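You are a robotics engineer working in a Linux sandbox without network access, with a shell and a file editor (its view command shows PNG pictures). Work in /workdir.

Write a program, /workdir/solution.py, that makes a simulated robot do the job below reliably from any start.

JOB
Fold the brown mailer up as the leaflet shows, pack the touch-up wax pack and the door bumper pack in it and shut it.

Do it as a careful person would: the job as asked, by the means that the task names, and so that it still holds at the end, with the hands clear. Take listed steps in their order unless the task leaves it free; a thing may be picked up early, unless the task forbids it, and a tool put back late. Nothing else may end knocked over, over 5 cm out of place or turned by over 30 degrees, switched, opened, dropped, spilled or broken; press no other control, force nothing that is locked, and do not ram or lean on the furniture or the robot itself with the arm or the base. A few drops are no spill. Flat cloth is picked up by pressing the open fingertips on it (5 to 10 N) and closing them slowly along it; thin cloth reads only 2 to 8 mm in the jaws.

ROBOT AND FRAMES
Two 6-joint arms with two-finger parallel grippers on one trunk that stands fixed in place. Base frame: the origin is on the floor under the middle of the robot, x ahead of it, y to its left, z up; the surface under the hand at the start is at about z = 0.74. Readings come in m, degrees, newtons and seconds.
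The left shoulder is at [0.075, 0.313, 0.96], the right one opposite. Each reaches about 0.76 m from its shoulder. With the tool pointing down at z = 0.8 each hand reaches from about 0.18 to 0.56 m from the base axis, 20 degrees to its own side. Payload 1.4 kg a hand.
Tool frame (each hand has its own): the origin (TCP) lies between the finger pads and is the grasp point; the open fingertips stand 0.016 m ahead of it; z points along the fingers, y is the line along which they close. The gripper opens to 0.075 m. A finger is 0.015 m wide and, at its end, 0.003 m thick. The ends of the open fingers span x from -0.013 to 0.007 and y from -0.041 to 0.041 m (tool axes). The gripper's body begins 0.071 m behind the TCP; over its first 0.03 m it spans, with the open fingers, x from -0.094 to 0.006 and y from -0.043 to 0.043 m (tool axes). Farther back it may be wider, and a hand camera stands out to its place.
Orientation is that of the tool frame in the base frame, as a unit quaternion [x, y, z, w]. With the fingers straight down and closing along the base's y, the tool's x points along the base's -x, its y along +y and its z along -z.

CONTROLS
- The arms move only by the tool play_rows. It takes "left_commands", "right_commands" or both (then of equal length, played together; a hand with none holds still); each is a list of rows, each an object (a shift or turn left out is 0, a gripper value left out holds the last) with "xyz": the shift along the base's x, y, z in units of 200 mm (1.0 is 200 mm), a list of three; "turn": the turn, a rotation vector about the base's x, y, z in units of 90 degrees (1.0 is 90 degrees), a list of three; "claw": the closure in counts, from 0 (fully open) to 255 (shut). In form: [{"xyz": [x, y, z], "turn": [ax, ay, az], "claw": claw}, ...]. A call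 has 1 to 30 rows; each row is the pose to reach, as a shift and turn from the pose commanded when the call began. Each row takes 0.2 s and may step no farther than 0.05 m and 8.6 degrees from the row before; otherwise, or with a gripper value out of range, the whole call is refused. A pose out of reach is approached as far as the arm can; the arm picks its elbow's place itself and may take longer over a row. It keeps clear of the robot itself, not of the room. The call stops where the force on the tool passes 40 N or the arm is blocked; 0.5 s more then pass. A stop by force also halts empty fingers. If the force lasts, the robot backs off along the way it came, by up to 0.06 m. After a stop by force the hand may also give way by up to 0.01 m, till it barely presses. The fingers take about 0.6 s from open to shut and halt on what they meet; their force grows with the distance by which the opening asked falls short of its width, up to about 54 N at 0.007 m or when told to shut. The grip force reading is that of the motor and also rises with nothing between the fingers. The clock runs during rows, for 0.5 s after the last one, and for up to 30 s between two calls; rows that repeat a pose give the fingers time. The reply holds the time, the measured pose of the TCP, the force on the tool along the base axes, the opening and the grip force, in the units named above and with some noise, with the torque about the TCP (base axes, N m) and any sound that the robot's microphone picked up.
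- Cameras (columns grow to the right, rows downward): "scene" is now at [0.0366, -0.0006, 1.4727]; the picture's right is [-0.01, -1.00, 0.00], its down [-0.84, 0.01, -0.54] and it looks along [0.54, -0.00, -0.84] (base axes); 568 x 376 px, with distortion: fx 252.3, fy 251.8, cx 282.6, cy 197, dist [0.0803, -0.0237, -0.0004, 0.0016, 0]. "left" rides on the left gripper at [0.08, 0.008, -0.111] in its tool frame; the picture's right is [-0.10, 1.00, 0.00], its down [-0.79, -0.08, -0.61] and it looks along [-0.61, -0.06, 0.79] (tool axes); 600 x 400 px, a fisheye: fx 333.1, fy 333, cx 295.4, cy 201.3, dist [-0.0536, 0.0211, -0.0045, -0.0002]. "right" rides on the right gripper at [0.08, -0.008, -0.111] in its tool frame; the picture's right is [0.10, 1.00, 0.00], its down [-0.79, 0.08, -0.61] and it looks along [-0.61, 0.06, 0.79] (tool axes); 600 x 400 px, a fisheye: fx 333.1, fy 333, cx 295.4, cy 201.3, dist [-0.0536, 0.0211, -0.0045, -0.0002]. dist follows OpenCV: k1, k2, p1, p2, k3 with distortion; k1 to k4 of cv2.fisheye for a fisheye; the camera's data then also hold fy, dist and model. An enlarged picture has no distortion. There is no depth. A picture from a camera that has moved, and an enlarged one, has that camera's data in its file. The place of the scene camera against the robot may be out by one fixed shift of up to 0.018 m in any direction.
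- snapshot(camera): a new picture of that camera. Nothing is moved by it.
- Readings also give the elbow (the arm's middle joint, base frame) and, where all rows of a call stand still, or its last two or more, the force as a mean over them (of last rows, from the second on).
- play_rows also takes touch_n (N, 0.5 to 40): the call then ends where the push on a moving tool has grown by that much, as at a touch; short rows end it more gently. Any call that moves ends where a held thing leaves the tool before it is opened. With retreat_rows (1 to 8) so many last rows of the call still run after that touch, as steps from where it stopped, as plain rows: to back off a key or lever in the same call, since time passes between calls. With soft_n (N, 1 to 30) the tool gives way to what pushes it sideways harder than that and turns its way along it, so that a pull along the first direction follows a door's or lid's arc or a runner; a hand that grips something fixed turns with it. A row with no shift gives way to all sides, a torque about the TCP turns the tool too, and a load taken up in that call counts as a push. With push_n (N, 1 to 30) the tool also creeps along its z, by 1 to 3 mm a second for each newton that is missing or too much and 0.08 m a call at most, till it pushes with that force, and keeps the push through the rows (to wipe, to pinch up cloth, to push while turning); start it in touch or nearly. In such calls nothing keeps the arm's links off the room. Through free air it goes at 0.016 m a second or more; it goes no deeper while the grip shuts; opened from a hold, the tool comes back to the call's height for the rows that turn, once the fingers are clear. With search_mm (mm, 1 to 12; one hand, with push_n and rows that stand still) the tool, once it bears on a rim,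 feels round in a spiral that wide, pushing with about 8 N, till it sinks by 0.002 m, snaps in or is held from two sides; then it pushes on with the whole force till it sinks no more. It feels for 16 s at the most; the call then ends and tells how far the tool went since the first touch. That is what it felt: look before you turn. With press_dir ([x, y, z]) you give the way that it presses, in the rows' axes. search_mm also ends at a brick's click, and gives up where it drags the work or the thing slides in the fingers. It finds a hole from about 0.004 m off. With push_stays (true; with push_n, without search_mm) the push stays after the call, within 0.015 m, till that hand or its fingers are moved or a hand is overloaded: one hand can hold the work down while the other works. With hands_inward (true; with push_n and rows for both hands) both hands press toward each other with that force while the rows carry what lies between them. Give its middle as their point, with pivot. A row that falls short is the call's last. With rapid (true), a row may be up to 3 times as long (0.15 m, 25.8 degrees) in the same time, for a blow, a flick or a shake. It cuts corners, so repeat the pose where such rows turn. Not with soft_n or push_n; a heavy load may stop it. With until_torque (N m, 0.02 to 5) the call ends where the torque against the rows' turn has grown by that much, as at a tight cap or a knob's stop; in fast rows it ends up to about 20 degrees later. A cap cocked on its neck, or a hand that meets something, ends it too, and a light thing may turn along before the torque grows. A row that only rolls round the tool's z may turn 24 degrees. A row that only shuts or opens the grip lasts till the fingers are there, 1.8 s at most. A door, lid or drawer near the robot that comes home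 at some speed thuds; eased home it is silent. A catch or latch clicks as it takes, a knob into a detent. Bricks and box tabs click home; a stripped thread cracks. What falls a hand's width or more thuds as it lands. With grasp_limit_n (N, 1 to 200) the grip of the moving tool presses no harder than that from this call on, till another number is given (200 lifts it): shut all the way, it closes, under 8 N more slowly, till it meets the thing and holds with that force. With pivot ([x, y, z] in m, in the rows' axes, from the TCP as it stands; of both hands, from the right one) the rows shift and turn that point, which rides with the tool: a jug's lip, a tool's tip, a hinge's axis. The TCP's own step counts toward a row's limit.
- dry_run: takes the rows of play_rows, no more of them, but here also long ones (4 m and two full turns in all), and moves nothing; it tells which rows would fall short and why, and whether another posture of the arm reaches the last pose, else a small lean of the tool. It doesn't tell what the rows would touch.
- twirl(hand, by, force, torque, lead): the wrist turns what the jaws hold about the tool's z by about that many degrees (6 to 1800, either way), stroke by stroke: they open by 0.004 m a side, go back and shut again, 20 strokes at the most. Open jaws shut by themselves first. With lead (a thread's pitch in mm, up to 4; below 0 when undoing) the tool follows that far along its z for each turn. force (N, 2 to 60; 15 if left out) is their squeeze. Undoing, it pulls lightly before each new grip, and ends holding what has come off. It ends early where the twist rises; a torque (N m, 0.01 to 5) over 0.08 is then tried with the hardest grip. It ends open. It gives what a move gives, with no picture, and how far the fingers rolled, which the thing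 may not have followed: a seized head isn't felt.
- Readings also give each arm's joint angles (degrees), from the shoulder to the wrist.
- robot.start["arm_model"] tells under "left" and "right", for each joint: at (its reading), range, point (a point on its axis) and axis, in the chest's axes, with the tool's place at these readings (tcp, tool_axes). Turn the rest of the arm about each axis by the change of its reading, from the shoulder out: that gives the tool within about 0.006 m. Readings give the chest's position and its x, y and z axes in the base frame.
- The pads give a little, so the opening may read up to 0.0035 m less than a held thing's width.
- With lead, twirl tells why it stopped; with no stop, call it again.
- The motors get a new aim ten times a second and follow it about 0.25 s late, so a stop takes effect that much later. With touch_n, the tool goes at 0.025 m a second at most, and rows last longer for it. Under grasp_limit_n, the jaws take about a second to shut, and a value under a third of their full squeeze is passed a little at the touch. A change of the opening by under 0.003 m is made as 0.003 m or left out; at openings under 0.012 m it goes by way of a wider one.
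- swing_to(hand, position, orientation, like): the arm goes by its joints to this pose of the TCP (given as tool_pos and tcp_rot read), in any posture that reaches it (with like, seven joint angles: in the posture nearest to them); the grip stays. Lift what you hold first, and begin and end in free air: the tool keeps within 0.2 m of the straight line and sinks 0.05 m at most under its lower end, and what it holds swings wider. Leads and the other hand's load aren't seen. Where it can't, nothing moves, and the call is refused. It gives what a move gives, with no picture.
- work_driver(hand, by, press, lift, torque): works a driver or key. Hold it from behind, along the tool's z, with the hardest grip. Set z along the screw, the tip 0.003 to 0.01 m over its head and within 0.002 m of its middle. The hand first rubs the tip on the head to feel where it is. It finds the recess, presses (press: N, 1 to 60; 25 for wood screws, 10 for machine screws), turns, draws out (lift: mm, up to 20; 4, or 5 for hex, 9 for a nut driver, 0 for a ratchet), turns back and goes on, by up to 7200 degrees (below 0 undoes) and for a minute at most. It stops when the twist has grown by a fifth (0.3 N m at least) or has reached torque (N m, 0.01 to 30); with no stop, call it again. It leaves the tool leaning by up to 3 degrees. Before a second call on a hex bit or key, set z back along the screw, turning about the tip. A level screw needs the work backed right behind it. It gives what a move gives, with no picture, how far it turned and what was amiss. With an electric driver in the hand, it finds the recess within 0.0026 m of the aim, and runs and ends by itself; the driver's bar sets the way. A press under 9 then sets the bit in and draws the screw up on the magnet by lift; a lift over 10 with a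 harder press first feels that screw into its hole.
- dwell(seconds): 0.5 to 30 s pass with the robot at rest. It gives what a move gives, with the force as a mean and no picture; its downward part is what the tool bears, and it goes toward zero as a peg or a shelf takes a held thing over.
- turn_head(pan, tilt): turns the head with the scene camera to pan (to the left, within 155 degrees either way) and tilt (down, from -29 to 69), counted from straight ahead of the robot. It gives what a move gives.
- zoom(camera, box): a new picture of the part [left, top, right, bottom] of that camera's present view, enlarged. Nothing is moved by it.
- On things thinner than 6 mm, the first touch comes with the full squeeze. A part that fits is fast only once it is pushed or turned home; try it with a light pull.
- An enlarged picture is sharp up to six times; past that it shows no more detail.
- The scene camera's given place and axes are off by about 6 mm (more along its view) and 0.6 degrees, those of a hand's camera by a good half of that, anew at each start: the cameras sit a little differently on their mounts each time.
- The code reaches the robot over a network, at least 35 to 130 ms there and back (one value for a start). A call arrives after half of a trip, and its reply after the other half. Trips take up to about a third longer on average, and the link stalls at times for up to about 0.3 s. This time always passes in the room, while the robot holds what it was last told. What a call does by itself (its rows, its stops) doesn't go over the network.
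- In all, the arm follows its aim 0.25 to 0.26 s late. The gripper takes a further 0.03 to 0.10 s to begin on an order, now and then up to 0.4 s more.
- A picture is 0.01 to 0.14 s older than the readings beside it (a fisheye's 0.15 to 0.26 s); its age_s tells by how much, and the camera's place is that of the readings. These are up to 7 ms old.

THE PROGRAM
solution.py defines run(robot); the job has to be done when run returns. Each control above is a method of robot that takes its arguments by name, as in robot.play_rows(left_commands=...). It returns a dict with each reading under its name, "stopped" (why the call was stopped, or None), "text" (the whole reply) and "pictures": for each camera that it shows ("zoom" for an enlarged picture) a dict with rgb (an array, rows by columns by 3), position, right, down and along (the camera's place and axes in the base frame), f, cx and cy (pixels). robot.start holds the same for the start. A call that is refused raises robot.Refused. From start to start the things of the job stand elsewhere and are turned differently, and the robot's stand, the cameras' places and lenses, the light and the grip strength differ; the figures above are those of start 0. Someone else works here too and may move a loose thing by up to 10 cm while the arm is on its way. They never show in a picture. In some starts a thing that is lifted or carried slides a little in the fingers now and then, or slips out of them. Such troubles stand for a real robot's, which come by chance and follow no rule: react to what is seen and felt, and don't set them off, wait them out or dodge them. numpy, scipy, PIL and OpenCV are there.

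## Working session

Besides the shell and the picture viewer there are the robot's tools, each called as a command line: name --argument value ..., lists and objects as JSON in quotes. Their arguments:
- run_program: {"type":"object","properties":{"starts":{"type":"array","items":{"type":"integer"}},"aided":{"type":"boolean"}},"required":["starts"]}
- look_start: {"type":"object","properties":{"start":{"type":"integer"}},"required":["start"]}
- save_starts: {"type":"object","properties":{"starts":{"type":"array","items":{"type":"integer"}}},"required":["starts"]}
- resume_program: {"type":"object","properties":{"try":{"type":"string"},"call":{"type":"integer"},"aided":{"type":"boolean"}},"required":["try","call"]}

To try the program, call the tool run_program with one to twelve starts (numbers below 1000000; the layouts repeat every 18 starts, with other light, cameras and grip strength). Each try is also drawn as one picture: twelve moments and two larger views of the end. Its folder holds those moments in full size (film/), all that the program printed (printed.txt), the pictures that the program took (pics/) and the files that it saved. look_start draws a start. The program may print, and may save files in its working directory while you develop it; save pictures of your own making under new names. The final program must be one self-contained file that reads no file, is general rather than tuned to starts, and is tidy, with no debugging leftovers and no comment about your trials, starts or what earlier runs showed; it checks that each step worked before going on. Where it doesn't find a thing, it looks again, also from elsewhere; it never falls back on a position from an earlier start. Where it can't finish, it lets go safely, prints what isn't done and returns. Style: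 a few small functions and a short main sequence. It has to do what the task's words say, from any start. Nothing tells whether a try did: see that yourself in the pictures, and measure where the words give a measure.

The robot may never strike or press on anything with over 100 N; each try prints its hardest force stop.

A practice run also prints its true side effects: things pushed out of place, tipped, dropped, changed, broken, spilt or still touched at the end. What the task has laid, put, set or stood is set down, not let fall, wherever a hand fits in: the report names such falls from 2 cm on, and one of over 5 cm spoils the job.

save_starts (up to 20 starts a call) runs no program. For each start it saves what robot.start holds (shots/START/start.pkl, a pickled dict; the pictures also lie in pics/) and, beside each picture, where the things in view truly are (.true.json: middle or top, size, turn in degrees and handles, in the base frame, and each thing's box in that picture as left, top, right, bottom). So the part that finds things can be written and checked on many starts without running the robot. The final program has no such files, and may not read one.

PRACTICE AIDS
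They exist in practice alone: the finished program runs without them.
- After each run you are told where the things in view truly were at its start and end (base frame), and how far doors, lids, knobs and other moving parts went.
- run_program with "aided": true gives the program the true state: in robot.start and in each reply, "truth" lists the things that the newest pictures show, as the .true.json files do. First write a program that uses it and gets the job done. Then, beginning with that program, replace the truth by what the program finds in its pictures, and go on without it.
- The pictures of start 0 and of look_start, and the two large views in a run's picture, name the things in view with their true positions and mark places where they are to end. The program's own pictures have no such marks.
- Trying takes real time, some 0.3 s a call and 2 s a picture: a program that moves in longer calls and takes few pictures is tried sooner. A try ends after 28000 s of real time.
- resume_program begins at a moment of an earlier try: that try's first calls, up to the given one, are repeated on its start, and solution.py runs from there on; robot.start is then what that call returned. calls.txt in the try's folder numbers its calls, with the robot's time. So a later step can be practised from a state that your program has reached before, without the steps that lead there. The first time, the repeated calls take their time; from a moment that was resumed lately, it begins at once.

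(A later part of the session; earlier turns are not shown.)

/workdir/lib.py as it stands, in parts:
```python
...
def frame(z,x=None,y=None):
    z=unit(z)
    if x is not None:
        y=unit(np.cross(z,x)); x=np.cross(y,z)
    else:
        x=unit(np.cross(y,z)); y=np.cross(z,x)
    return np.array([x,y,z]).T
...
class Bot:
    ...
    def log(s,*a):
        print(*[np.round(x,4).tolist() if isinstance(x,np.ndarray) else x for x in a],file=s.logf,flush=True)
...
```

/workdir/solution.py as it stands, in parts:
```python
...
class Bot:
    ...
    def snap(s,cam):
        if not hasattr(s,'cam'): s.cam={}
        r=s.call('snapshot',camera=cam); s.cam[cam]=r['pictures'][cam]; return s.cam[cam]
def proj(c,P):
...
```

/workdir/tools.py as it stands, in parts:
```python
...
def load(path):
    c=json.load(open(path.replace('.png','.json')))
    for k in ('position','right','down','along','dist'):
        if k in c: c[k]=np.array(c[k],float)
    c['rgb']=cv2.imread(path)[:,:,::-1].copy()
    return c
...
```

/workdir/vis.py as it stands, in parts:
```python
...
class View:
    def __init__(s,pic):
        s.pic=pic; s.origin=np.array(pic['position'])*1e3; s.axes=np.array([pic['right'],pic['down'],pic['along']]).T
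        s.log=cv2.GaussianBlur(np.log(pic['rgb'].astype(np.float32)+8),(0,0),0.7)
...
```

View /workdir/tmp/a.png

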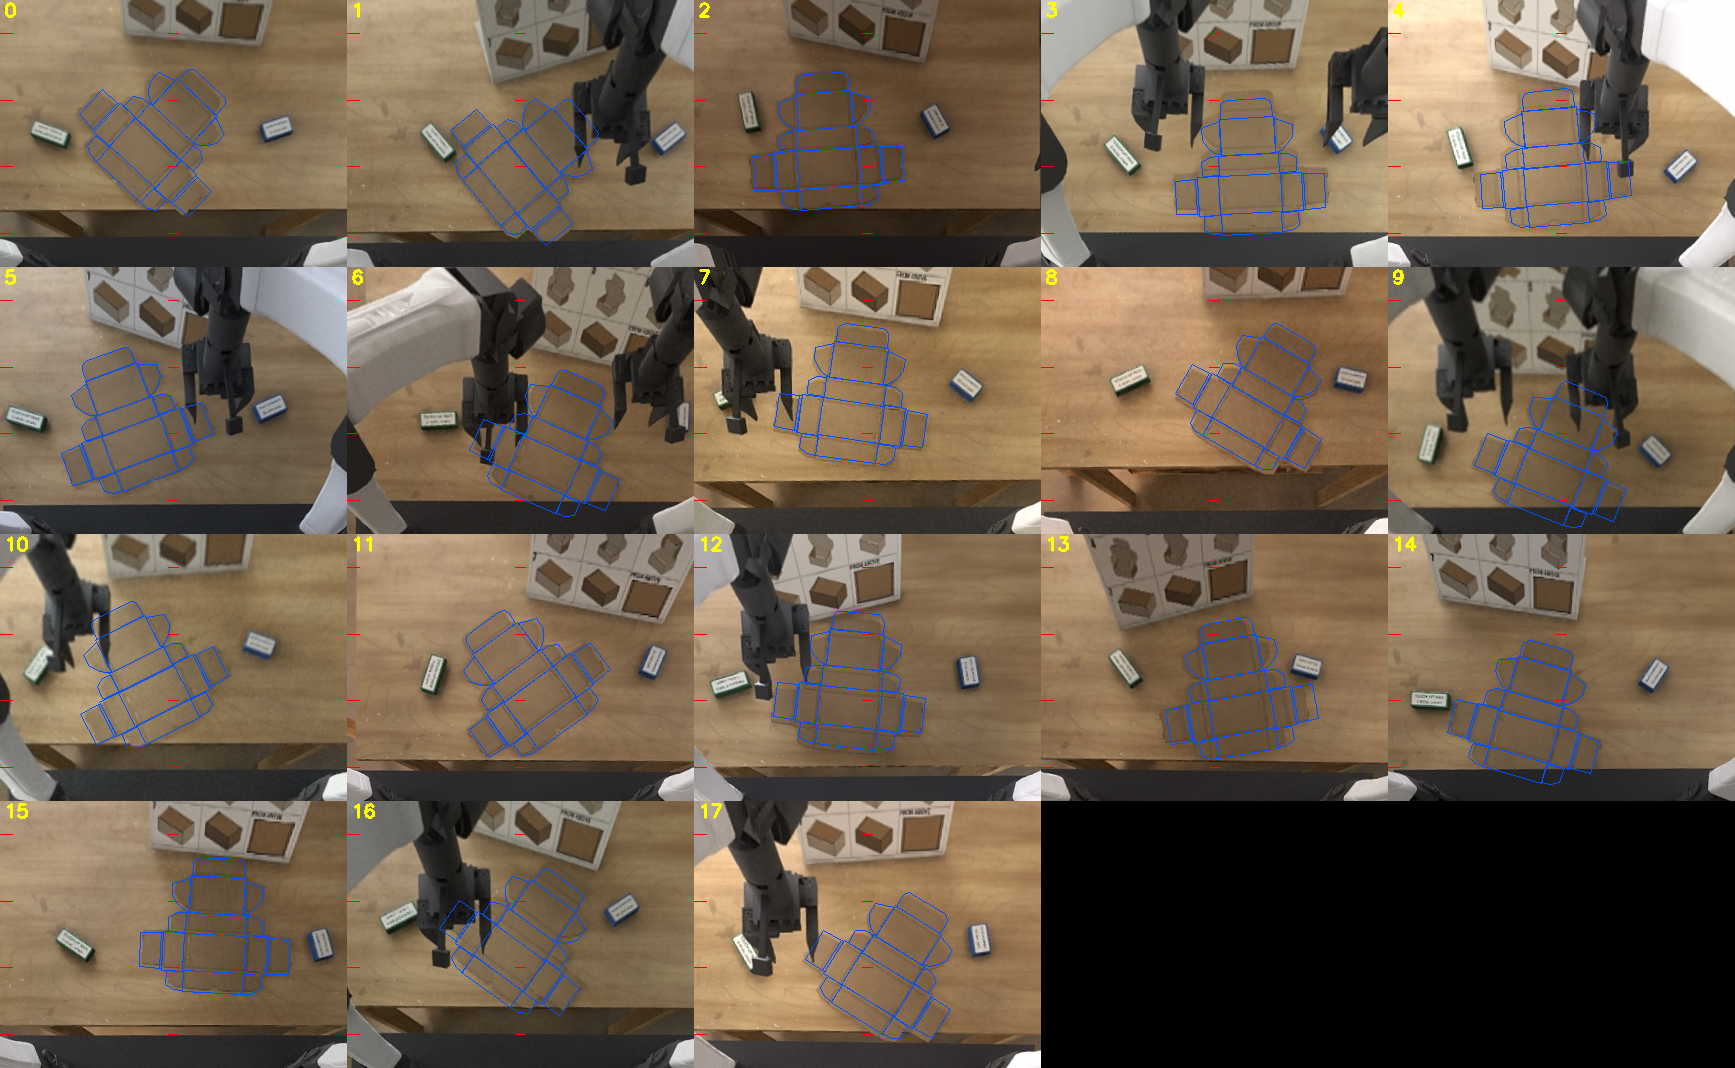

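```bash
cd /workdir; mkdir -p src old; cp vis.py lib.py old/
cat > src/a_model.py <<'E'
"""Folds a flat mailer into a box, packs it and shuts it.

Lengths are in mm, angles in degrees and forces in N. The mailer's own frame has its origin on the table under
the middle of the box floor, u toward the lid, v to the left and h upward.
"""
from collections import namedtuple

import cv2
import numpy as np
from scipy.ndimage import gaussian_filter1d
from scipy.spatial.transform import Rotation

TABLE = 740.0
CARD = 2.8
SIDES = {"left": 1, "right": -1}


class Trouble(Exception):
    """A step could not be done."""


def unit(vectors):
    vectors = np.asarray(vectors, float)
    return vectors / (np.linalg.norm(vectors, axis=-1, keepdims=True) + 1e-12)


def spin(*vector):
    """The rotation matrix of a rotation vector."""
    return cv2.Rodrigues(np.radians(np.array(vector, float)))[0]


def turn_between(before, after):
    return Rotation.from_matrix(after @ before.T).as_rotvec(degrees=True)


def sin(angle):
    return np.sin(np.radians(angle))


def cos(angle):
    return np.cos(np.radians(angle))


# ---------------------------------------------------------------- the mailer's shape

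Panel = namedtuple("Panel", "parent hinge outward outline")
Marks = namedtuple("Marks", "points halves normals kinds")
EDGE, CREASE, SLOT = range(3)


def blank_panels():
    """The panels of the flat blank, each creased onto its parent."""
    def strip(near, far, half):
        return [(near, -half), (far, -half), (far, half), (near, half)]

    def panel(parent, hinge, outward, outline):
        return Panel(parent, np.array([*hinge, 0.0]), np.array([*outward, 0.0]), np.array(outline, float))

    tuck = [(228.6, 77.3), (263.2, 77.3), (274.2, 74.4), (282.3, 66.3), (285.2, 55.3)]
    ear = np.array([(59.7, 90.2), (59.7, 138.3), (63.7, 142.3), (101.3, 142.3), (115.8, 117.8), (117.3, 90.2)])
    wing = [(122, 82.3), (123.3, 90.8), (129, 102.6), (144.9, 119.5), (167.5, 135.7), (203.5, 135.7), (222, 82.3)]
    panels = {
        "floor": panel(None, (0, 0), (1, 0), strip(-56.6, 56.6, 93.2)),
        "front wall": panel("floor", (-56.6, 0), (-1, 0), strip(-119, -56.6, 90.2)),
        "back wall": panel("floor", (56.6, 0), (1, 0), strip(56.6, 119.3, 90.2)),
        "lid": panel("back wall", (119.3, 0), (1, 0), strip(119.3, 228.6, 82.3)),
        "tuck flap": panel("lid", (228.6, 0), (1, 0), tuck + [(u, -v) for u, v in tuck[::-1]]),
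    }
    for side, sign in SIDES.items():
        for name, parent, outline in (
                ("front ear", "front wall", ear * (-1, 1)),
                ("back ear", "back wall", ear),
                ("lid wing", "lid", wing),
                ("outer wall", "floor", [(-57.8, 93.2), (-57.8, 156.4), (57.8, 156.4), (57.8, 93.2)]),
                ("wall top", f"{side} outer wall", [(-53.8, 156.4), (-53.5, 163.2), (53.5, 163.2), (53.8, 156.4)]),
                ("inner wall", f"{side} wall top", [(-53.5, 163.2), (-50.8, 223.8), (50.8, 223.8), (53.5, 163.2)])):
            outline = np.array(outline) * (1, sign)
            panels[f"{side} {name}"] = panel(parent, (0, outline[0, 1]), (0, sign), outline)
    return panels


PANELS = blank_panels()


def crease_at(name, point):
    """The panel whose crease runs through this point of a panel's outline, if any."""
    for other, (parent, hinge, outward, outline) in PANELS.items():
        if parent and name in (other, parent) and abs((point - hinge[:2]) @ outward[:2]) < 0.1:
            ends = outline[abs((outline - hinge[:2]) @ outward[:2]) < 0.1] @ outward[[1, 0]]
            if ends.min() <= point @ outward[[1, 0]] <= ends.max():
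                return other
    return None


def blank_marks():
    """Short straight pieces of the cut edges, creases and slots, and the panel that each lies on."""
    lines = [("floor", np.array((18, 86.7)) * (u, v), np.array((41, 86.7)) * (u, v), SLOT)
             for u in (1, -1) for v in (1, -1)]
    for name, panel in PANELS.items():
        lines += [(name, a, b, EDGE) for a, b in zip(panel.outline, np.roll(panel.outline, -1, 0))]
    rows = []
    for name, a, b, kind in lines:
        length = np.linalg.norm(b - a)
        count = int(np.ceil(length / 20))
        normal = unit(b - a)[::-1] * (1, -1)
        normal *= np.sign(normal @ (a - PANELS[name].outline.mean(0)))
        for point in a + np.outer(np.arange(count) + 0.5, b - a) / count:
            crease = crease_at(name, point)
            tab = abs(point[1]) > 223 and 12 < abs(point[0]) < 38
            notch = point[0] < -118 and abs(point[1]) < 14
            if crease in (None, name) and not tab and not notch and length > 4:
                rows.append((name, [*point, 0], [*(b - a) / count / 2, 0], [*normal, 0], CREASE if crease else kind))
    owners, *columns = map(np.array, zip(*rows))
    return owners, Marks(*columns)


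OWNERS, MARKS = blank_marks()


def panel_frames(shape):
    """Axes and origin of each panel for a shape: the mailer's x, y and yaw and the angles of its creases."""
    frames = {"floor": (spin(0, 0, shape["yaw"]), np.array([shape["x"], shape["y"], TABLE + CARD / 2]))}
    for name, (parent, hinge, outward, _) in PANELS.items():
        if parent:
            axes, origin = frames[parent]
            folded = axes @ spin(*np.array([outward[1], -outward[0], 0]) * shape.get(name, 0))
            frames[name] = folded, origin + (axes - folded) @ hinge
    return frames


def placed_marks(shape, eye):
    """The marks in the base frame, on the face of the card that is turned to the eye."""
    frames = panel_frames(shape)
    axes, origins = map(np.array, zip(*(frames[name] for name in OWNERS)))
    points, halves, normals = (np.einsum("nij,nj->ni", axes, column) for column in MARKS[:3])
    facing = np.sign(((eye - origins - points) * axes[:, :, 2]).sum(1))
    return Marks(points + origins + axes[:, :, 2] * facing[:, None] * CARD / 2, halves, normals, MARKS.kinds)
E
cat > src/b_sight.py <<'E'


# ---------------------------------------------------------------- pictures

Camera = namedtuple("Camera", "origin axes")


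def shifted(camera, change, pivot):
    """The camera shifted by change[:3] and turned by change[3:] about the pivot."""
    turn = spin(*change[3:])
    return Camera(pivot + turn @ (camera.origin - pivot) + change[:3], turn @ camera.axes)


class View:
    """A picture with its lens and the camera's place."""

    def __init__(self, picture):
        self.picture = picture
        self.camera = Camera(np.array(picture["position"]) * 1e3,
                             np.array([picture["right"], picture["down"], picture["along"]]).T)
        self.colours = cv2.GaussianBlur(np.log(picture["rgb"].astype(np.float32) + 8), (0, 0), 0.7)
        self.masks = None

    def project(self, points, camera=None):
        camera, lens = camera or self.camera, self.picture
        x, y, z = np.moveaxis((points - camera.origin) @ camera.axes, -1, 0)
        k = lens.get("dist", np.zeros(5))
        if lens.get("model") == "fisheye":
            radius = np.hypot(x, y) + 1e-9
            angle = np.minimum(np.arctan2(radius, z), 1.4)
            gain = angle * np.polyval([k[3], k[2], k[1], k[0], 1], angle ** 2) / radius
            x, y = x * gain, y * gain
        else:
            x, y = x / z, y / z
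            square = x * x + y * y
            gain = np.polyval([k[4], k[1], k[0], 1], square) + 2 * (k[2] * y + k[3] * x)
            x, y = x * gain + k[3] * square, y * gain + k[2] * square
        return np.stack([lens["f"] * x + lens["cx"], lens.get("fy", lens["f"]) * y + lens["cy"]], -1)

    def sample(self, pixels, image=None):
        image = self.colours if image is None else image
        grid = pixels.reshape(-1, pixels.shape[-2], 2).astype(np.float32)
        values = cv2.remap(image, grid, None, cv2.INTER_LINEAR, borderMode=cv2.BORDER_REPLICATE)
        return values.reshape(pixels.shape[:-1] + image.shape[2:])

    def shows(self, pixels, margin=3):
        return ((pixels > margin) & (pixels < np.array(self.colours.shape[1::-1]) - 1 - margin)).all(-1)

    def mask_strangers(self, card_pixels):
        """Marks what is not brown: near something dark and grey (an arm), and grey at all."""
        soft = cv2.blur(self.colours, (3, 3))
        warmth, light = soft[..., 0] - soft[..., 2], soft[..., 1]
        card_warmth, card_light = self.sample(card_pixels[None], np.dstack([warmth, light]))[0].T
        brown = np.percentile(card_warmth, 70)
        grey = cv2.morphologyEx(np.uint8(warmth < 0.45 * brown), cv2.MORPH_OPEN, np.ones((9, 9)))
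        dark = cv2.dilate(grey & (light < np.median(card_light[card_warmth >= brown])), np.ones((7, 7)))
        self.masks = np.dstack([dark, grey]).astype(np.float32)


def cross_sections(view, marks, camera, reach):
    """For each mark: its pixel, its normal there, px per mm along that, and a strip of pixels across it."""
    points, halves, normals, _ = marks
    middle, start, end, beside = view.project(np.array([points, points - halves, points + halves, points + normals]), camera)
    along = 0.42 * (end - start)
    across = unit(along)[:, ::-1] * (1, -1)
    scale = (across * (beside - middle)).sum(1)
    across *= np.where(scale < 0, -1, 1)[:, None]
    strips = (middle[:, None, None] + along[:, None, None] * np.linspace(-1, 1, 10)[:, None, None]
              + across[:, None, None] * np.arange(-reach, reach + 1)[:, None])
    return middle, across, abs(scale), strips


def card_evidence(view, marks, camera, reach):
    """How clearly each mark of the card shows at each offset across it."""
    middle, across, scale, strips = cross_sections(view, marks, camera, reach + 10)
    if view.masks is None:
        view.mask_strangers(middle[view.shows(middle)])
    colours = view.sample(strips).mean(1)
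    dark, grey = np.moveaxis(view.sample(strips, view.masks).mean(1), -1, 0)
    slope = gaussian_filter1d(colours, 0.8, axis=1, order=1)
    strength = np.hypot(slope.mean(-1), 1.5 * (slope[..., 0] - slope[..., 2])) / 0.04 * np.roll(grey < 0.3, 4, 1)
    slot = marks.kinds == SLOT
    width = np.clip(np.where(slot, 2.4, 1.7) * scale, 1, 5)
    for size in 1, 1.4, 2, 2.8, 4, 5.6:
        lines = (marks.kinds != EDGE) & (abs(np.log(width / size)) <= 0.18)
        valley = gaussian_filter1d(colours[lines].mean(-1), size, axis=1, order=2, truncate=5) * size ** 2
        strength[lines] = np.maximum(valley, 0) / np.where(slot[lines], 0.3, 0.025)[:, None] * (grey[lines] < 0.9)
    length = np.linalg.norm(strips[:, 0, 0] - strips[:, -1, 0], axis=1)
    weight = np.minimum(1, length / 12) * np.minimum(1, scale / 0.4) * np.array([0.6, 1, 3])[marks.kinds]
    evidence = strength ** 2 / (1 + strength ** 2) * weight[:, None] * view.shows(strips).all(1) * (dark < 0.05)
    return middle, across, evidence[:, 10:-10]


def finger_evidence(view, marks, camera, reach):
    """How clearly the picture brightens outward across each mark of a finger's outline."""
    middle, across, _, strips = cross_sections(view, marks, camera, reach)
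    slope = gaussian_filter1d(np.exp(view.sample(strips)[..., 0]).mean(1), 0.8, axis=1, order=1).clip(0) / 10
    return middle, across, slope / np.sqrt(1 + slope ** 2)


def nearest_peaks(evidence, tolerance):
    """The offset and weight of each row's best peak, favouring those within the tolerance of the middle."""
    reach = evidence.shape[1] // 2
    before, here, after = evidence[:, :-2], evidence[:, 1:-1], evidence[:, 2:]
    offsets = np.arange(1 - reach, reach)
    weights = here * (here >= before) * (here > after) * np.exp(-0.5 * (offsets / tolerance) ** 2)
    exact = offsets + np.clip((after - before) / (2 * (2 * here - before - after) + 1e-6), -0.5, 0.5)
    best = np.arange(len(here)), weights.argmax(1)
    return exact[best], weights[best]


def sensitivity(view, model, values, middle, across):
    """How far each mark moves across itself for a unit of each of the model's values."""
    moved = [model(values + step) for step in np.eye(len(values)) * 0.01]
    return np.array([((view.project(marks.points, camera) - middle) * across).sum(1) for marks, camera in moved]).T / 0.01


def search(view, model, values, spread, reach, evidence_of=card_evidence):
    """Roughly the values, within the spread, with which model(values) = (marks, camera) meets the picture."""
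    middle, across, evidence = evidence_of(view, *model(values), reach)
    near = view.shows(middle, -40)
    slopes = sensitivity(view, model, values, middle, across)[near]
    evidence = (evidence - cv2.blur(evidence, (31, 1)))[near]
    random = np.random.default_rng(0)
    guesses = random.normal(size=(15000, len(values))) * spread
    for blur in 6, 5, 4, 3, 2.5, 2:
        offsets = np.clip(np.rint(guesses @ slopes.T).astype(int) + reach, 0, 2 * reach)
        scores = gaussian_filter1d(evidence, blur, axis=1)[np.arange(len(evidence)), offsets].sum(1)
        best = guesses[np.argsort(-scores)[:100]]
        guesses = np.vstack([best, np.repeat(best, 30, 0) + random.normal(size=(3000, len(values))) * spread * blur / 20])
    return values + best[0]


Fit = namedtuple("Fit", "values information support")


def refine(view, model, values, spread, evidence_of=card_evidence, tolerances=(5, 4, 3, 2, 2, 2)):
    """The exact values near the given ones, and how well each mark then shows."""
    prior, start = np.diag(1 / np.asarray(spread, float) ** 2), values
    for tolerance in tolerances:
        middle, across, evidence = evidence_of(view, *model(values), int(2.5 * tolerance) + 1)
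        offsets, weights = nearest_peaks(evidence, tolerance)
        slopes, step = sensitivity(view, model, values, middle, across), np.zeros(len(values))
        for _ in range(4):
            trust = weights / ((tolerance / 2) ** 2 + (offsets - slopes @ step) ** 2)
            information = slopes.T @ (slopes * trust[:, None]) + prior
            step = np.linalg.solve(information, slopes.T @ (trust * offsets) - prior @ (values - start))
        values = values + step
    return Fit(values, information, weights * np.exp(-offsets ** 2 / 2))
E
cat > src/c_arm.py <<'E'


# ---------------------------------------------------------------- arms

Goal = namedtuple("Goal", "tip axes force jaws", defaults=(np.zeros(3), None))
JOINTS = [0, 1, 3, 4, 5, 6]
TIP = 16.0
OPEN = 75.0
DOWN = spin(0, 180, 0)
STIFFNESS = np.radians([80, 80, 80, 10, 10, 10])
FRICTION = np.array([0.27, 0.65, 0.53, 0.42, 0.42, 0.38])
FLEX = np.array([0.12, 0.12, 0.15, 0.3, 0.5, 0.5])


class Arm:
    """An arm's joints: what they read, how far that is off, and what to command so that the fingertips arrive."""

    def __init__(self, side, start):
        model, chest = start["arm_model"][side], np.array(start["chest axes"]).T
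        self.side, self.sign = side, SIDES[side]
        self.home, self.limits = np.array(model["at"])[JOINTS], np.array(model["range"])[JOINTS]
        self.pivots = (np.array(model["point"])[JOINTS] @ chest.T + start["chest position"]) * 1e3
        self.shafts = unit(np.array(model["axis"])[JOINTS] @ chest.T)
        self.axes = Rotation.from_matrix(chest @ np.array(model["tool_axes"]).T).as_matrix()
        self.tip = (chest @ model["tcp"] + start["chest position"]) * 1e3 + TIP * self.axes[:, 2]
        self.offsets, self.friction, self.joints = np.zeros(6), FRICTION, self.home
        self.read(start)
        self.restart()

    def read(self, reply):
        self.read_axes = Rotation.from_quat(reply[f"{self.side}_tcp_rot"]).as_matrix()
        self.read_tip = np.array(reply[f"{self.side}_tool_pos"]) * 1e3 + TIP * self.read_axes[:, 2]
        self.joints = self.solve(self.read_tip, self.read_axes, np.array(reply[f"{self.side}_joint angles"])[JOINTS])
        self.width = reply[f"{self.side}_grip_width"] * 1e3

    def restart(self):
        """Takes the place where the arm stands as the one that it was sent to."""
        self.command, self.aim, self.drift = (self.read_tip, self.read_axes), self.joints, np.zeros(6)
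        self.goal = Goal(*self.true_pose())

    def chain(self, joints):
        """Fingertip, tool axes, and each joint's pivot and shaft."""
        turn, shift, pivots, shafts = np.eye(3), np.zeros(3), [], []
        for pivot, shaft, angle in zip(self.pivots, self.shafts, joints - self.home):
            pivots.append(turn @ pivot + shift)
            shafts.append(turn @ shaft)
            turn = turn @ spin(*shaft * angle)
            shift = pivots[-1] - turn @ pivot
        return turn @ self.tip + shift, turn @ self.axes, np.array(pivots), np.array(shafts)

    def solve(self, tip, axes, joints):
        for _ in range(60):
            at, turned, pivots, shafts = self.chain(joints)
            miss = np.r_[tip - at, 4 * turn_between(turned, axes)]
            if np.linalg.norm(miss) < 0.02:
                break
            slopes = np.vstack([np.radians(np.cross(shafts, at - pivots)).T, 4 * shafts.T])
            step = np.linalg.solve(slopes.T @ slopes + 0.01 * np.eye(6), slopes.T @ miss)
            joints = joints + step * min(1, 15 / abs(step).max())
        return joints

    def torques(self, joints, force):
        """The joint torques (N m) that carry the arm's weight, and those that push the fingertip with a force."""
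        tip, axes, pivots, shafts = self.chain(joints)
        centres = [pivots[0], *(pivots[1:4] + pivots[2:5]) / 2, pivots[5], tip + axes @ (-30, 0, -116)]
        weights = np.array([0, 9.8, 9.8, 3.9, 3.9, 7.8])
        moments = [weights[k:] @ (centres[k:] - pivots[k]) for k in range(6)]
        return ((shafts * np.cross(moments, (0, 0, 1))).sum(1) / 1e3,
                (shafts * np.cross(tip - pivots, force)).sum(1) / 1e3)

    def bend(self, joints, force):
        """By how much the true joint angles exceed those that are read."""
        return self.offsets - FLEX * sum(self.torques(joints, force))

    def true_pose(self, joints=None, force=np.zeros(3)):
        joints = self.joints if joints is None else joints
        return self.chain(joints + self.bend(joints, force))[:2]

    def lead(self, goal):
        """The pose to command for a goal: ahead of it by the joints' friction and by the give under the force."""
        bend = self.bend(self.aim, goal.force)
        aim = self.solve(goal.tip, goal.axes, self.aim + bend) - bend
        self.drift = np.clip(self.drift + (aim - self.aim) / 0.1, -1, 1)
        self.aim, self.goal = aim, goal
        return self.chain(aim + self.drift * self.friction + self.torques(aim, goal.force)[1] / STIFFNESS)[:2]

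    def rows(self, goals):
        """The rows of one call that lead through the goals."""
        tip, axes = self.command
        rows = []
        for goal in goals:
            self.command = to_tip, to_axes = self.lead(goal)
            shift = to_tip - tip - TIP * (to_axes - axes)[:, 2]
            rows.append({"xyz": (shift / 200).tolist(), "turn": (turn_between(axes, to_axes) / 90).tolist()})
            if goal.jaws is not None:
                rows[-1]["claw"] = int(round(255 * (1 - goal.jaws / OPEN)))
        return rows


def between(start, end, count):
    """Evenly spaced goals after start, up to end."""
    turn = turn_between(start.axes, end.axes)
    opening = end.jaws if start.jaws is None else start.jaws
    return [Goal(start.tip + part * (end.tip - start.tip), spin(*part * turn) @ start.axes,
                 start.force + part * (end.force - start.force),
                 None if end.jaws is None else opening + part * (end.jaws - opening))
            for part in np.arange(1, count + 1) / count]


def row_count(start, end, pace):
    """How many rows lead from start to end at a pace in mm a row."""
    way = np.linalg.norm(end.tip - start.tip) + 2 * np.linalg.norm(end.force - start.force)
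    turn = np.linalg.norm(turn_between(start.axes, end.axes))
    return int(max(1, np.ceil(way / pace), np.ceil(turn / min(5.5, pace / 2))))


class Rig:
    """The robot, its two arms and what is known of the mailer."""

    def __init__(self, robot):
        self.robot = robot
        self.arms = self.left, self.right = Arm("left", robot.start), Arm("right", robot.start)
        self.shape = {}

    def call(self, name, **arguments):
        reply = getattr(self.robot, name)(**arguments)
        for arm in self.arms:
            if f"{arm.side}_tool_pos" in reply:
                arm.read(reply)
        return reply

    def move(self, routes, pace=30, **options):
        """Leads each arm through its goals; arms move together, goal by goal."""
        legs = max(len(route) for route in routes.values())
        stops = {arm: [arm.goal, *route, *route[-1:] * (legs - len(route))] for arm, route in routes.items()}
        paths = {arm: [] for arm in routes}
        for leg in range(legs):
            count = max(row_count(*route[leg:leg + 2], pace) for route in stops.values())
            for arm, route in stops.items():
                paths[arm] += between(*route[leg:leg + 2], count)
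        for first in range(0, len(paths[arm]), 30):
            rows = {f"{arm.side}_commands": arm.rows(path[first:first + 30]) for arm, path in paths.items()}
            reply = self.call("play_rows", **rows, **options)
            if reply["stopped"] or "out of reach" in reply["text"]:
                for arm in routes:
                    arm.restart()
                raise Trouble(f"a move was cut short ({reply['stopped'] or 'out of reach'})")
        return reply

    def goal(self, tip, axes, force=(0, 0, 0), jaws=0):
        """A goal given in the mailer's frame."""
        yaw = spin(0, 0, self.shape["yaw"])
        return Goal(yaw @ tip + (self.shape["x"], self.shape["y"], TABLE), yaw @ axes, yaw @ force, jaws)

    def place_of(self, arm):
        """Where an arm's fingertips are in the mailer's frame."""
        tip = arm.true_pose(force=arm.goal.force)[0]
        return (tip - (self.shape["x"], self.shape["y"], TABLE)) @ spin(0, 0, self.shape["yaw"])


def posture(arm, lean=0, pitch=0, turn=0):
    """Tool axes with the wrist pitched toward the robot, leaned out to its own side, and then swung to the front."""
    return spin(0, 0, arm.sign * turn) @ spin(-arm.sign * lean, 0, 0) @ spin(0, -pitch, 0) @ DOWN
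E
python3 - <<'E'
import pickle,numpy as np
for s in (0,3,9,12):
    st=pickle.load(open(f'/workdir/shots/{s}/start.pkl','rb')); print(st['chest position'],st['chest axes'],st['head pan, tilt'],np.array(st['arm_model']['left']['point'])[:2].tolist(),np.array(st['arm_model']['right']['point'])[:2].tolist())
print(st.keys(), st['pictures']['left'].keys())
E
```

```text
[-0.0001, -0.0, 0.9598] [[1.0, -0.0004, 0.0], [0.0004, 1.0, 0.0], [0.0, 0.0, 1.0]] [-0.4, 57.3] [[0.06, 0.3, -0.0409], [0.0749, 0.3134, 0.0]] [[0.06, -0.3, -0.0409], [0.0779, -0.309, 0.0]]
[-0.0001, 0.0002, 0.9601] [[1.0, -0.0004, 0.0], [0.0004, 1.0, 0.0], [0.0, 0.0, 1.0]] [-7.6, 62.3] [[0.06, 0.3, -0.0409], [0.0761, 0.2882, 0.0]] [[0.06, -0.3, -0.0409], [0.0797, -0.2968, 0.0]]
[0.0002, -0.0, 0.9601] [[1.0, -0.0004, 0.0], [0.0004, 1.0, 0.0], [0.0, 0.0, 1.0]] [14.0, 66.3] [[0.06, 0.3, -0.0409], [0.0775, 0.2903, 0.0]] [[0.06, -0.3, -0.0409], [0.0764, -0.2886, 0.0]]
[-0.0001, -0.0, 0.9599] [[1.0, -0.0004, 0.0], [0.0004, 1.0, 0.0], [0.0, 0.0, 1.0]] [15.4, 66.0] [[0.06, 0.3, -0.0409], [0.0787, 0.293, 0.0]] [[0.06, -0.3, -0.0409], [0.0775, -0.3097, 0.0]]
dict_keys(['stopped', 'text', 'time', 'left_tool_pos', 'left_tcp_rot', 'left_force', 'left_ft_torque', 'left_grip_width', 'left_gripper_force', 'left_joint angles', 'left_elbow', 'right_tool_pos', 'right_tcp_rot', 'right_force', 'right_ft_torque', 'right_grip_width', 'right_gripper_force', 'right_joint angles', 'right_elbow', 'chest position', 'chest axes', 'head pan, tilt', 'pictures', 'arm_model']) dict_keys(['position', 'right', 'down', 'along', 'f', 'cx', 'cy', 'fy', 'dist', 'model', 'age_s', 'rgb'])
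```

```bash
cd /workdir; cat > src/d_calib.py <<'E'


# ---------------------------------------------------------------- finding the mailer, and the hands against it

TABLE_CORNER, TABLE_CELL = np.array([60.0, -560.0]), 2.0
FINGER = np.array([(6.5, 23.5, -52), (6.5, 12, -25), (6.5, 5.7, -8), (6.5, 3.8, 6), (6, 2.3, 15), (6, -0.25, 15),
                   (-5.3, -0.25, 15), (-12.4, -0.25, 8), (-26, -0.25, -11), (-38, -0.25, -31)])


def scene_view(rig, points, margin=25):
    """An enlarged picture around the points, with the scene camera's known error taken out."""
    pixels = rig.overview.project(np.array(points, float))
    middle, size = (pixels.max(0) + pixels.min(0)) / 2, np.ptp(pixels, axis=0) + margin
    whole = np.array(rig.overview.colours.shape[1::-1])
    size = whole * min(1, max(size / whole))
    corner = np.clip(middle - size / 2, 0, whole - size)
    view = View(rig.call("zoom", camera="scene", box=[*map(int, corner), *map(int, corner + size)])["pictures"]["zoom"])
    view.camera = rig.overview.camera
    return view


def top_view(view, height=0):
    """The picture laid out on a level over the table: rows along x, columns along y."""
    cells = np.moveaxis(np.mgrid[:380, :560], 0, -1) * TABLE_CELL + TABLE_CORNER
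    pixels = view.project(np.dstack([cells, np.full(cells.shape[:2], TABLE + height)]))
    return view.sample(pixels), view.shows(pixels)


def band_pass(image):
    return cv2.GaussianBlur(image, (0, 0), 1.2) - cv2.GaussianBlur(image, (0, 0), 5)


def blank_guesses(view):
    """Shapes at which a drawing of the blank, darker than the table and creased, matches the picture."""
    colours, shown = top_view(view)
    warmth = cv2.blur(colours[..., 0] - colours[..., 2], (3, 3))
    brown = cv2.erode(np.uint8(shown & (warmth > 0.55 * np.median(warmth[shown]))), np.ones((9, 9)))
    image = cv2.copyMakeBorder(np.tanh(band_pass(colours.mean(-1)) / 0.02) * brown, *[160] * 4, cv2.BORDER_CONSTANT)
    guesses = []
    for yaw in range(-180, 180, 3):
        drawing = np.zeros((321, 321), np.float32)
        for panel in PANELS.values():
            corners = np.int32(16 * (160 + panel.outline @ spin(0, 0, yaw)[1::-1, :2].T / TABLE_CELL))
            cv2.fillPoly(drawing, [corners], -1, shift=4)
            cv2.polylines(drawing, [corners], True, -2, shift=4)
        _, score, _, cell = cv2.minMaxLoc(cv2.matchTemplate(image, band_pass(drawing), cv2.TM_CCORR))
        guesses.append((score, *TABLE_CORNER + TABLE_CELL * np.array(cell[::-1]), yaw))
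    return [dict(x=x, y=y, yaw=yaw) for _, x, y, yaw in sorted(guesses, reverse=True)]


def shape_model(view, shape, names):
    def model(values):
        return placed_marks({**shape, **dict(zip(names, values))}, view.camera.origin), view.camera
    return model, np.array([shape.get(name, 0) for name in names], float)


def fit_pose(view, shape, spread=(6, 6, 2)):
    """The shape with its place on the table fitted to the picture, and the share of its marks that show."""
    names = "x", "y", "yaw"
    model, values = shape_model(view, shape, names)
    fit = refine(view, model, search(view, model, values, np.array(spread), 50), spread)
    return {**shape, **dict(zip(names, fit.values))}, fit.support.mean()


def finger_marks():
    """The outline of the open fingers as the hand's camera sees it, in tool axes from the fingertips."""
    rows = []
    for sign in 1, -1:
        outline = (FINGER + (0, OPEN / 2, -TIP)) * (1, sign, 1)
        for a, b in zip(outline, outline[1:]):
            rows += [(a + part * (b - a), (b - a) / 7, sign * unit(np.cross(b - a, a - (80, 0, -127))), EDGE)
                     for part in (0.2, 0.5, 0.8)]
    return Marks(*map(np.array, zip(*rows)))


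def find_mount(arm, views):
    """Where a hand's camera truly sits, in tool axes from the fingertips, by the fingers in its pictures."""
    mean = View({**views[-1].picture, "rgb": np.mean([view.picture["rgb"] for view in views], 0)})
    told = Camera((mean.camera.origin - arm.read_tip) @ arm.read_axes, arm.read_axes.T @ mean.camera.axes)
    marks, spread = finger_marks(), np.repeat([3.5, 0.35], 3)

    def model(change):
        return marks, shifted(told, change, told.origin)
    rough = search(mean, model, np.zeros(6), spread, 40, finger_evidence)
    return model(refine(mean, model, rough, spread, finger_evidence, (3, 2, 2, 1.5)).values)[1]


def sighting(rig, arm, joints, view, mount, wide):
    """What a hand's picture tells: its pose error, how sure that is, and how the unknowns would explain it."""
    tip, axes, pivots, shafts = arm.chain(joints + arm.bend(joints, np.zeros(3)))
    camera = Camera(tip + axes @ mount.origin, axes @ mount.axes)
    marks = placed_marks(rig.shape, camera.origin)

    def model(change):
        return marks, shifted(camera, change, tip)
    change = np.zeros(6)
    for spread, reach in [((9, 3.2), 80), ((3, 1.2), 30)] if wide else []:
        change = search(view, model, change, np.repeat(spread, 3), reach)
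    fit = refine(view, model, change, np.repeat([8, 4], 3), tolerances=(4, 3, 2, 2))
    sureness = np.linalg.inv(2 * np.linalg.inv(fit.information) + np.diag(np.repeat([0.4, 0.08], 3) ** 2))
    slopes, first = np.zeros((6, 21)), 3 + 9 * rig.arms.index(arm)
    slopes[:2, :2] = -np.eye(2)
    slopes[:, 2] = [*np.radians([tip[1] - rig.shape["y"], rig.shape["x"] - tip[0]]), 0, 0, 0, -1]
    slopes[:, first:first + 6] = np.hstack([np.radians(np.cross(shafts, tip - pivots)), shafts]).T
    slopes[3:, first + 6:first + 9] = axes
    return fit.values, sureness, slopes


def fit_hands(rig, shots, mounts):
    """Fits the mailer's place, the joints' offsets and the cameras' tilts to the pictures; the share that agree."""
    prior = np.diag(1 / np.array([12, 12, 1] + 2 * [1, 2.5, 2.5, 2.5, 2, 2, 0.3, 0.3, 0.3]) ** 2)
    total = np.zeros(21)
    for wide in True, False, False:
        errors, sureness, slopes = map(np.array, zip(*(sighting(rig, *shot, mounts[shot[0]], wide) for shot in shots)))
        trust = np.ones(len(shots))
        for scale in 400, 200, 100, 50, 30, 30, 30:
            weighted = np.einsum("n,nij,nik->njk", trust, slopes, sureness)
            step = np.linalg.solve(prior + (weighted @ slopes).sum(0), np.einsum("njk,nk", weighted, errors) - prior @ total)
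            misses = errors - slopes @ step
            trust = 1 / (1 + (np.einsum("ni,nij,nj->n", misses, sureness, misses) / scale) ** 2)
        total += step
        rig.shape.update({name: rig.shape[name] + change for name, change in zip(("x", "y", "yaw"), step)})
        for arm, change in zip(rig.arms, step[3:].reshape(2, 9)):
            arm.offsets = arm.offsets + change[:6]
            mounts[arm] = shifted(mounts[arm], np.r_[0, 0, 0, change[6:]], np.zeros(3))
    return trust


def park(rig, *arms):
    rig.move({arm: [Goal(np.array([270, arm.sign * 420, 950.0]), DOWN)] for arm in arms or rig.arms})


def take_shots(rig, arm):
    """Pictures of the blank from the postures in which the hand will work."""
    shots, lags = [], []
    for x, y, height, lean, pitch, turn in ((380, 150, 110, 10, 0, 0), (430, 170, 80, 45, 0, 0), (340, 200, 90, 40, 0, 20),
                                            (340, 90, 80, 20, 0, 30), (330, 20, 100, 0, 10, 30), (410, 0, 80, 25, 0, 0),
                                            (440, 80, 120, 45, 15, 10), (370, 110, 75, 0, 20, -10)):
        tip = np.array([x, arm.sign * y, TABLE + height])
        rig.move({arm: [Goal(tip, posture(arm, lean, pitch, turn), jaws=OPEN)]})
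        shots.append((arm, arm.joints, View(rig.call("snapshot", camera=arm.side)["pictures"][arm.side])))
        lags.append((arm.aim - arm.joints) * arm.drift)
    return shots, find_mount(arm, [view for _, _, view in shots])


def find_blank(rig):
    rig.overview = View(rig.call("snapshot", camera="scene")["pictures"]["scene"])
    guesses = blank_guesses(scene_view(rig, [(x, y, TABLE) for x in (150, 740) for y in (-330, 330)], 0))
    view = scene_view(rig, placed_marks(guesses[0], rig.overview.camera.origin).points)
    rig.shape, support = fit_pose(view, guesses[0])
    return view, support


def calibrate(rig):
    park(rig)
    rig.call("turn_head", pan=0, tilt=62)
    view, support = find_blank(rig)
    shots, mounts = [], {}
    for arm in rig.arms:
        more, mounts[arm] = take_shots(rig, arm)
        shots += more
        park(rig, arm)
    trust = fit_hands(rig, shots, mounts)
    marks, pivot = placed_marks(rig.shape, view.camera.origin), np.array([rig.shape["x"], rig.shape["y"], TABLE])

    def model(change):
        return marks, shifted(view.camera, change, pivot)
    spread = np.repeat([15, 0.8], 3)
    fit = refine(view, model, search(view, model, np.zeros(6), spread, 60), spread)
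    rig.overview.camera = model(fit.values)[1]
    for arm in rig.arms:
        arm.goal = Goal(*arm.true_pose(arm.aim))
    return support, trust, fit, shots, mounts
E
cat > src/dev.py <<'E'


# ================================================================ DEV
import pickle, base64, traceback, time
SHORT={'front wall':'F','back wall':'B','left front ear':'lfe','right front ear':'rfe','left back ear':'lbe','right back ear':'rbe','left outer wall':'lo','left wall top':'lt','left inner wall':'li','right outer wall':'ro','right wall top':'rt','right inner wall':'ri','lid':'L','left lid wing':'lw','right lid wing':'rw','tuck flap':'T'}
LOG=open('log.txt','w'); REC=[]; PICS=[]
def fmt(x,n=0):
    if isinstance(x,(np.ndarray,list,tuple)): return ' '.join(fmt(v,n) for v in x)
    if isinstance(x,(float,np.floating)): return '%.*f'%(n,x)
    return str(x)
def log(*a,n=1): print(*[fmt(x,n) for x in a],file=LOG,flush=True)
_call=Rig.call
def call(rig,name,**k):
    r=_call(rig,name,**k); rig.n=getattr(rig,'n',0)+1
    extra=[l for l in r['text'].split('\n') if l.strip() and not l.startswith(('left_','right_','time','chest','head','taken')) and 'joints allow' not in l and 'its own' not in l]
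    if r['stopped'] or extra: log(rig.n,name,r['stopped'],str(extra)[-260:])
    if r.get('truth') and r.get('pictures'): rig.truth={t['name']:t for t in r['truth']}
    if name in('play_rows','dwell'):
        rig.last={k:v for k,v in r.items() if k not in('text','truth','pictures')}
        REC.append(dict(n=rig.n,r=rig.last,arms={a.side:dict(q=a.joints,aim=a.aim,drift=a.drift,fr=a.friction,cmd=a.command,goal=tuple(a.goal)) for a in rig.arms if a.side+'_commands' in k}))
    return r
Rig.call=call
def true_shape(rig):
    T=getattr(rig,'truth',{}); m=T.get('brown mailer'); s={k:T['brown mailer '+k]['now'] for k in SHORT if 'brown mailer '+k in T}
    if m: s.update(x=m['centre'][0]*1e3,y=m['centre'][1]*1e3,yaw=(m['yaw']+270)%360-180,tilt=m['tilt'],z=m['centre'][2]*1e3)
    return s
def tlog(rig,tag=''):
    s=true_shape(rig)
    log(rig.n,tag,'TRUE',[s.get(k,'?') for k in('x','y','yaw')],'tilt %s z %s'%(s['tilt'],s['z']) if s.get('tilt') or s.get('z',0)>742.5 else '',' '.join('%s=%.0f'%(v,s[k]) for k,v in SHORT.items() if abs(s.get(k,0))>=1),n=0)
def peek(rig,tag='',at=(0,0,30),half=130):
    c=rig.goal(np.array(at,float),DOWN).tip
    v=scene_view(rig,[c+(0,half,0),c-(0,half,0)],0); tlog(rig,tag); PICS.append((rig.n,tag,dict(rig.shape),true_shape(rig),tuple(v.camera))); return v
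def show(rig,arm,tag=''):
    Y=spin(0,0,rig.shape['yaw']); t,R=arm.true_pose(force=arm.goal.force)
    log(rig.n,tag,arm.side[0],'tip',fmt(rig.place_of(arm),1),'err',fmt((t-arm.goal.tip)@Y,1),'rot',fmt(turn_between(arm.goal.axes,R)@Y,1),'F',fmt(np.array(rig.last[arm.side+'_force'])@Y),'w',fmt(arm.width,1))
def follow(rig):
    """take the mailer's pose from the truth, as a change since calibration"""
    s=true_shape(rig); a,b=rig.anchor; d=b['yaw']-a['yaw']; p=spin(0,0,d)@[s['x']-a['x'],s['y']-a['y'],0]
    rig.shape.update(x=b['x']+p[0],y=b['y']+p[1],yaw=s['yaw']+d)
def save(rig,name):
    d={k:v for k,v in rig.__dict__.items() if k!='robot'}
    o=rig.overview; d['overview']=({k:v for k,v in o.picture.items() if k!='rgb'},o.colours.shape,tuple(o.camera))
    d['arms']=[{**a.__dict__,'goal':tuple(a.goal)} for a in rig.arms]; del d['left'],d['right']
    pickle.dump(d,open('ck_%s.pkl'%name,'wb')); log('CHECKPOINT',name,'call',rig.n)
def load(robot,blob):
    d=pickle.loads(base64.b64decode(blob)); rig=Rig.__new__(Rig); rig.__dict__.update(d); rig.robot=robot; arms=[]
    for s in d['arms']:
        a=Arm.__new__(Arm); a.__dict__.update(s); a.goal=Goal(*s['goal']); arms.append(a)
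    rig.arms=rig.left,rig.right=tuple(arms); p,sh,cam=d['overview']
    rig.overview=View({**p,'rgb':np.zeros(sh,np.uint8)}); rig.overview.camera=Camera(*cam); return rig
def run(robot):
    rig=load(robot,CHECKPOINT) if CHECKPOINT else Rig(robot)
    try: experiment(rig)
    except Exception: log(traceback.format_exc()[-700:])
    pickle.dump((REC,PICS),open('rec.pkl','wb'))
E
cat > mk.sh <<'E'
#!/bin/bash
# ./mk.sh [checkpoint file]
cd /workdir; cat src/[a-h]_*.py > core.py
{ cat core.py src/dev.py x.py; if [ -n "$1" ]; then echo "CHECKPOINT='$(base64 -w0 $1)'"; else echo "CHECKPOINT=None"; fi; } > solution.py
python3 -m py_compile solution.py
E
chmod +x mk.sh
cat > x.py <<'E'
def start(rig):
    t=time.process_time(); support,trust,fit,shots,mounts=calibrate(rig)
    log('support',support,'trust',trust,'scene',fit.values,fit.support.mean(),'cpu',time.process_time()-t,n=2)
    for a in rig.arms: log(a.side,a.offsets,n=2)
    peek(rig,'cal',(60,0,0),300); log('shape',list(rig.shape.values())); rig.anchor=(true_shape(rig),dict(rig.shape))
    pickle.dump([(a.side,q,v.picture) for a,q,v in shots],open('shots.pkl','wb')); save(rig,'cal')
def experiment(rig):
    start(rig); rng=np.random.default_rng(0)
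    for arm in rig.arms:
        s=arm.sign
        for u,v,R in ((0,60,posture(arm,0)),(0,130,posture(arm,45)),(-20,245,posture(arm,25)),(-80,20,posture(arm,0,20,30))):
            rig.move({arm:[rig.goal((u,s*v,50),R)]})
            rig.move({arm:[rig.goal((u,s*v,12),R)]},8); show(rig,arm,'hover')
            rig.move({arm:[rig.goal((u,s*v,2),R,(0,0,-2))]},4); show(rig,arm,'2N')
            rig.move({arm:[rig.goal((u,s*v,2),R,(0,0,-10))]},4); show(rig,arm,'10N')
            if v==130:
                for f in ((0,0,-18),(6,0,-18),(-6,0,-18),(0,6,-18),(0,-6,-18),(0,0,-10)):
                    rig.move({arm:[rig.goal((u,s*v,2),R,f)]},4); show(rig,arm,str(f))
            rig.move({arm:[rig.goal((u,s*v,2),R),rig.goal((u,s*v,50),R)]},8)
        p=np.array([0,s*120,80.])
        for k in range(14):
            rig.move({arm:[rig.goal(p+rng.uniform(-25,25,3),posture(arm,*rng.uniform(10,25,3)))]},6)
        park(rig,arm)
    peek(rig,'end',(60,0,0),300)
E
./mk.sh; cat > t8.py <<'E'
from core import *
import pickle,json,time
for s in range(18):
    st=pickle.load(open(f'shots/{s}/start.pkl','rb')); v=View(st['pictures']['scene'])
    m=[t for t in json.load(open(f'shots/{s}/pics/000_scene.true.json'))['things'] if t['name']=='brown mailer'][0]
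    t=time.time(); g=blank_guesses(v)[0]; f,sup=fit_pose(v,g)
    print(s,np.round([f['x']-m['centre'][0]*1e3,f['y']-m['centre'][1]*1e3,f['yaw']-m['yaw']-90]),'%.2f %.1fs'%(sup,time.time()-t))
E
python3 t8.py
```

```text
0 [-0. 15. -0.] 0.06 1.1s
1 [-9. -0.  0.] 0.07 1.1s
2 [ 5. 10. -0.] 0.11 1.1s
3 [17. -1. -0.] 0.07 1.1s
4 [ 4. 17. -0.] 0.07 1.2s
5 [-1. -4.  0.] 0.09 1.2s
6 [ 4. -7. -0.] 0.06 1.3s
7 [-10.   5.   0.] 0.07 1.2s
8 [-14.  -2.   0.] 0.07 1.2s
9 [-8. 10. -0.] 0.04 1.1s
10 [ 2. -9.  0.] 0.05 1.2s
11 [ 1. 13. -0.] 0.07 1.1s
12 [-17.   8.   0.] 0.10 1.2s
13 [-3. 23. -1.] 0.05 1.1s
14 [ 3. -7.  0.] 0.08 1.0s
15 [ 6. -6. -0.] 0.07 1.0s
16 [ 17. -10.   0.] 0.08 1.0s
17 [-10.  12.  -1.] 0.10 1.0s
```

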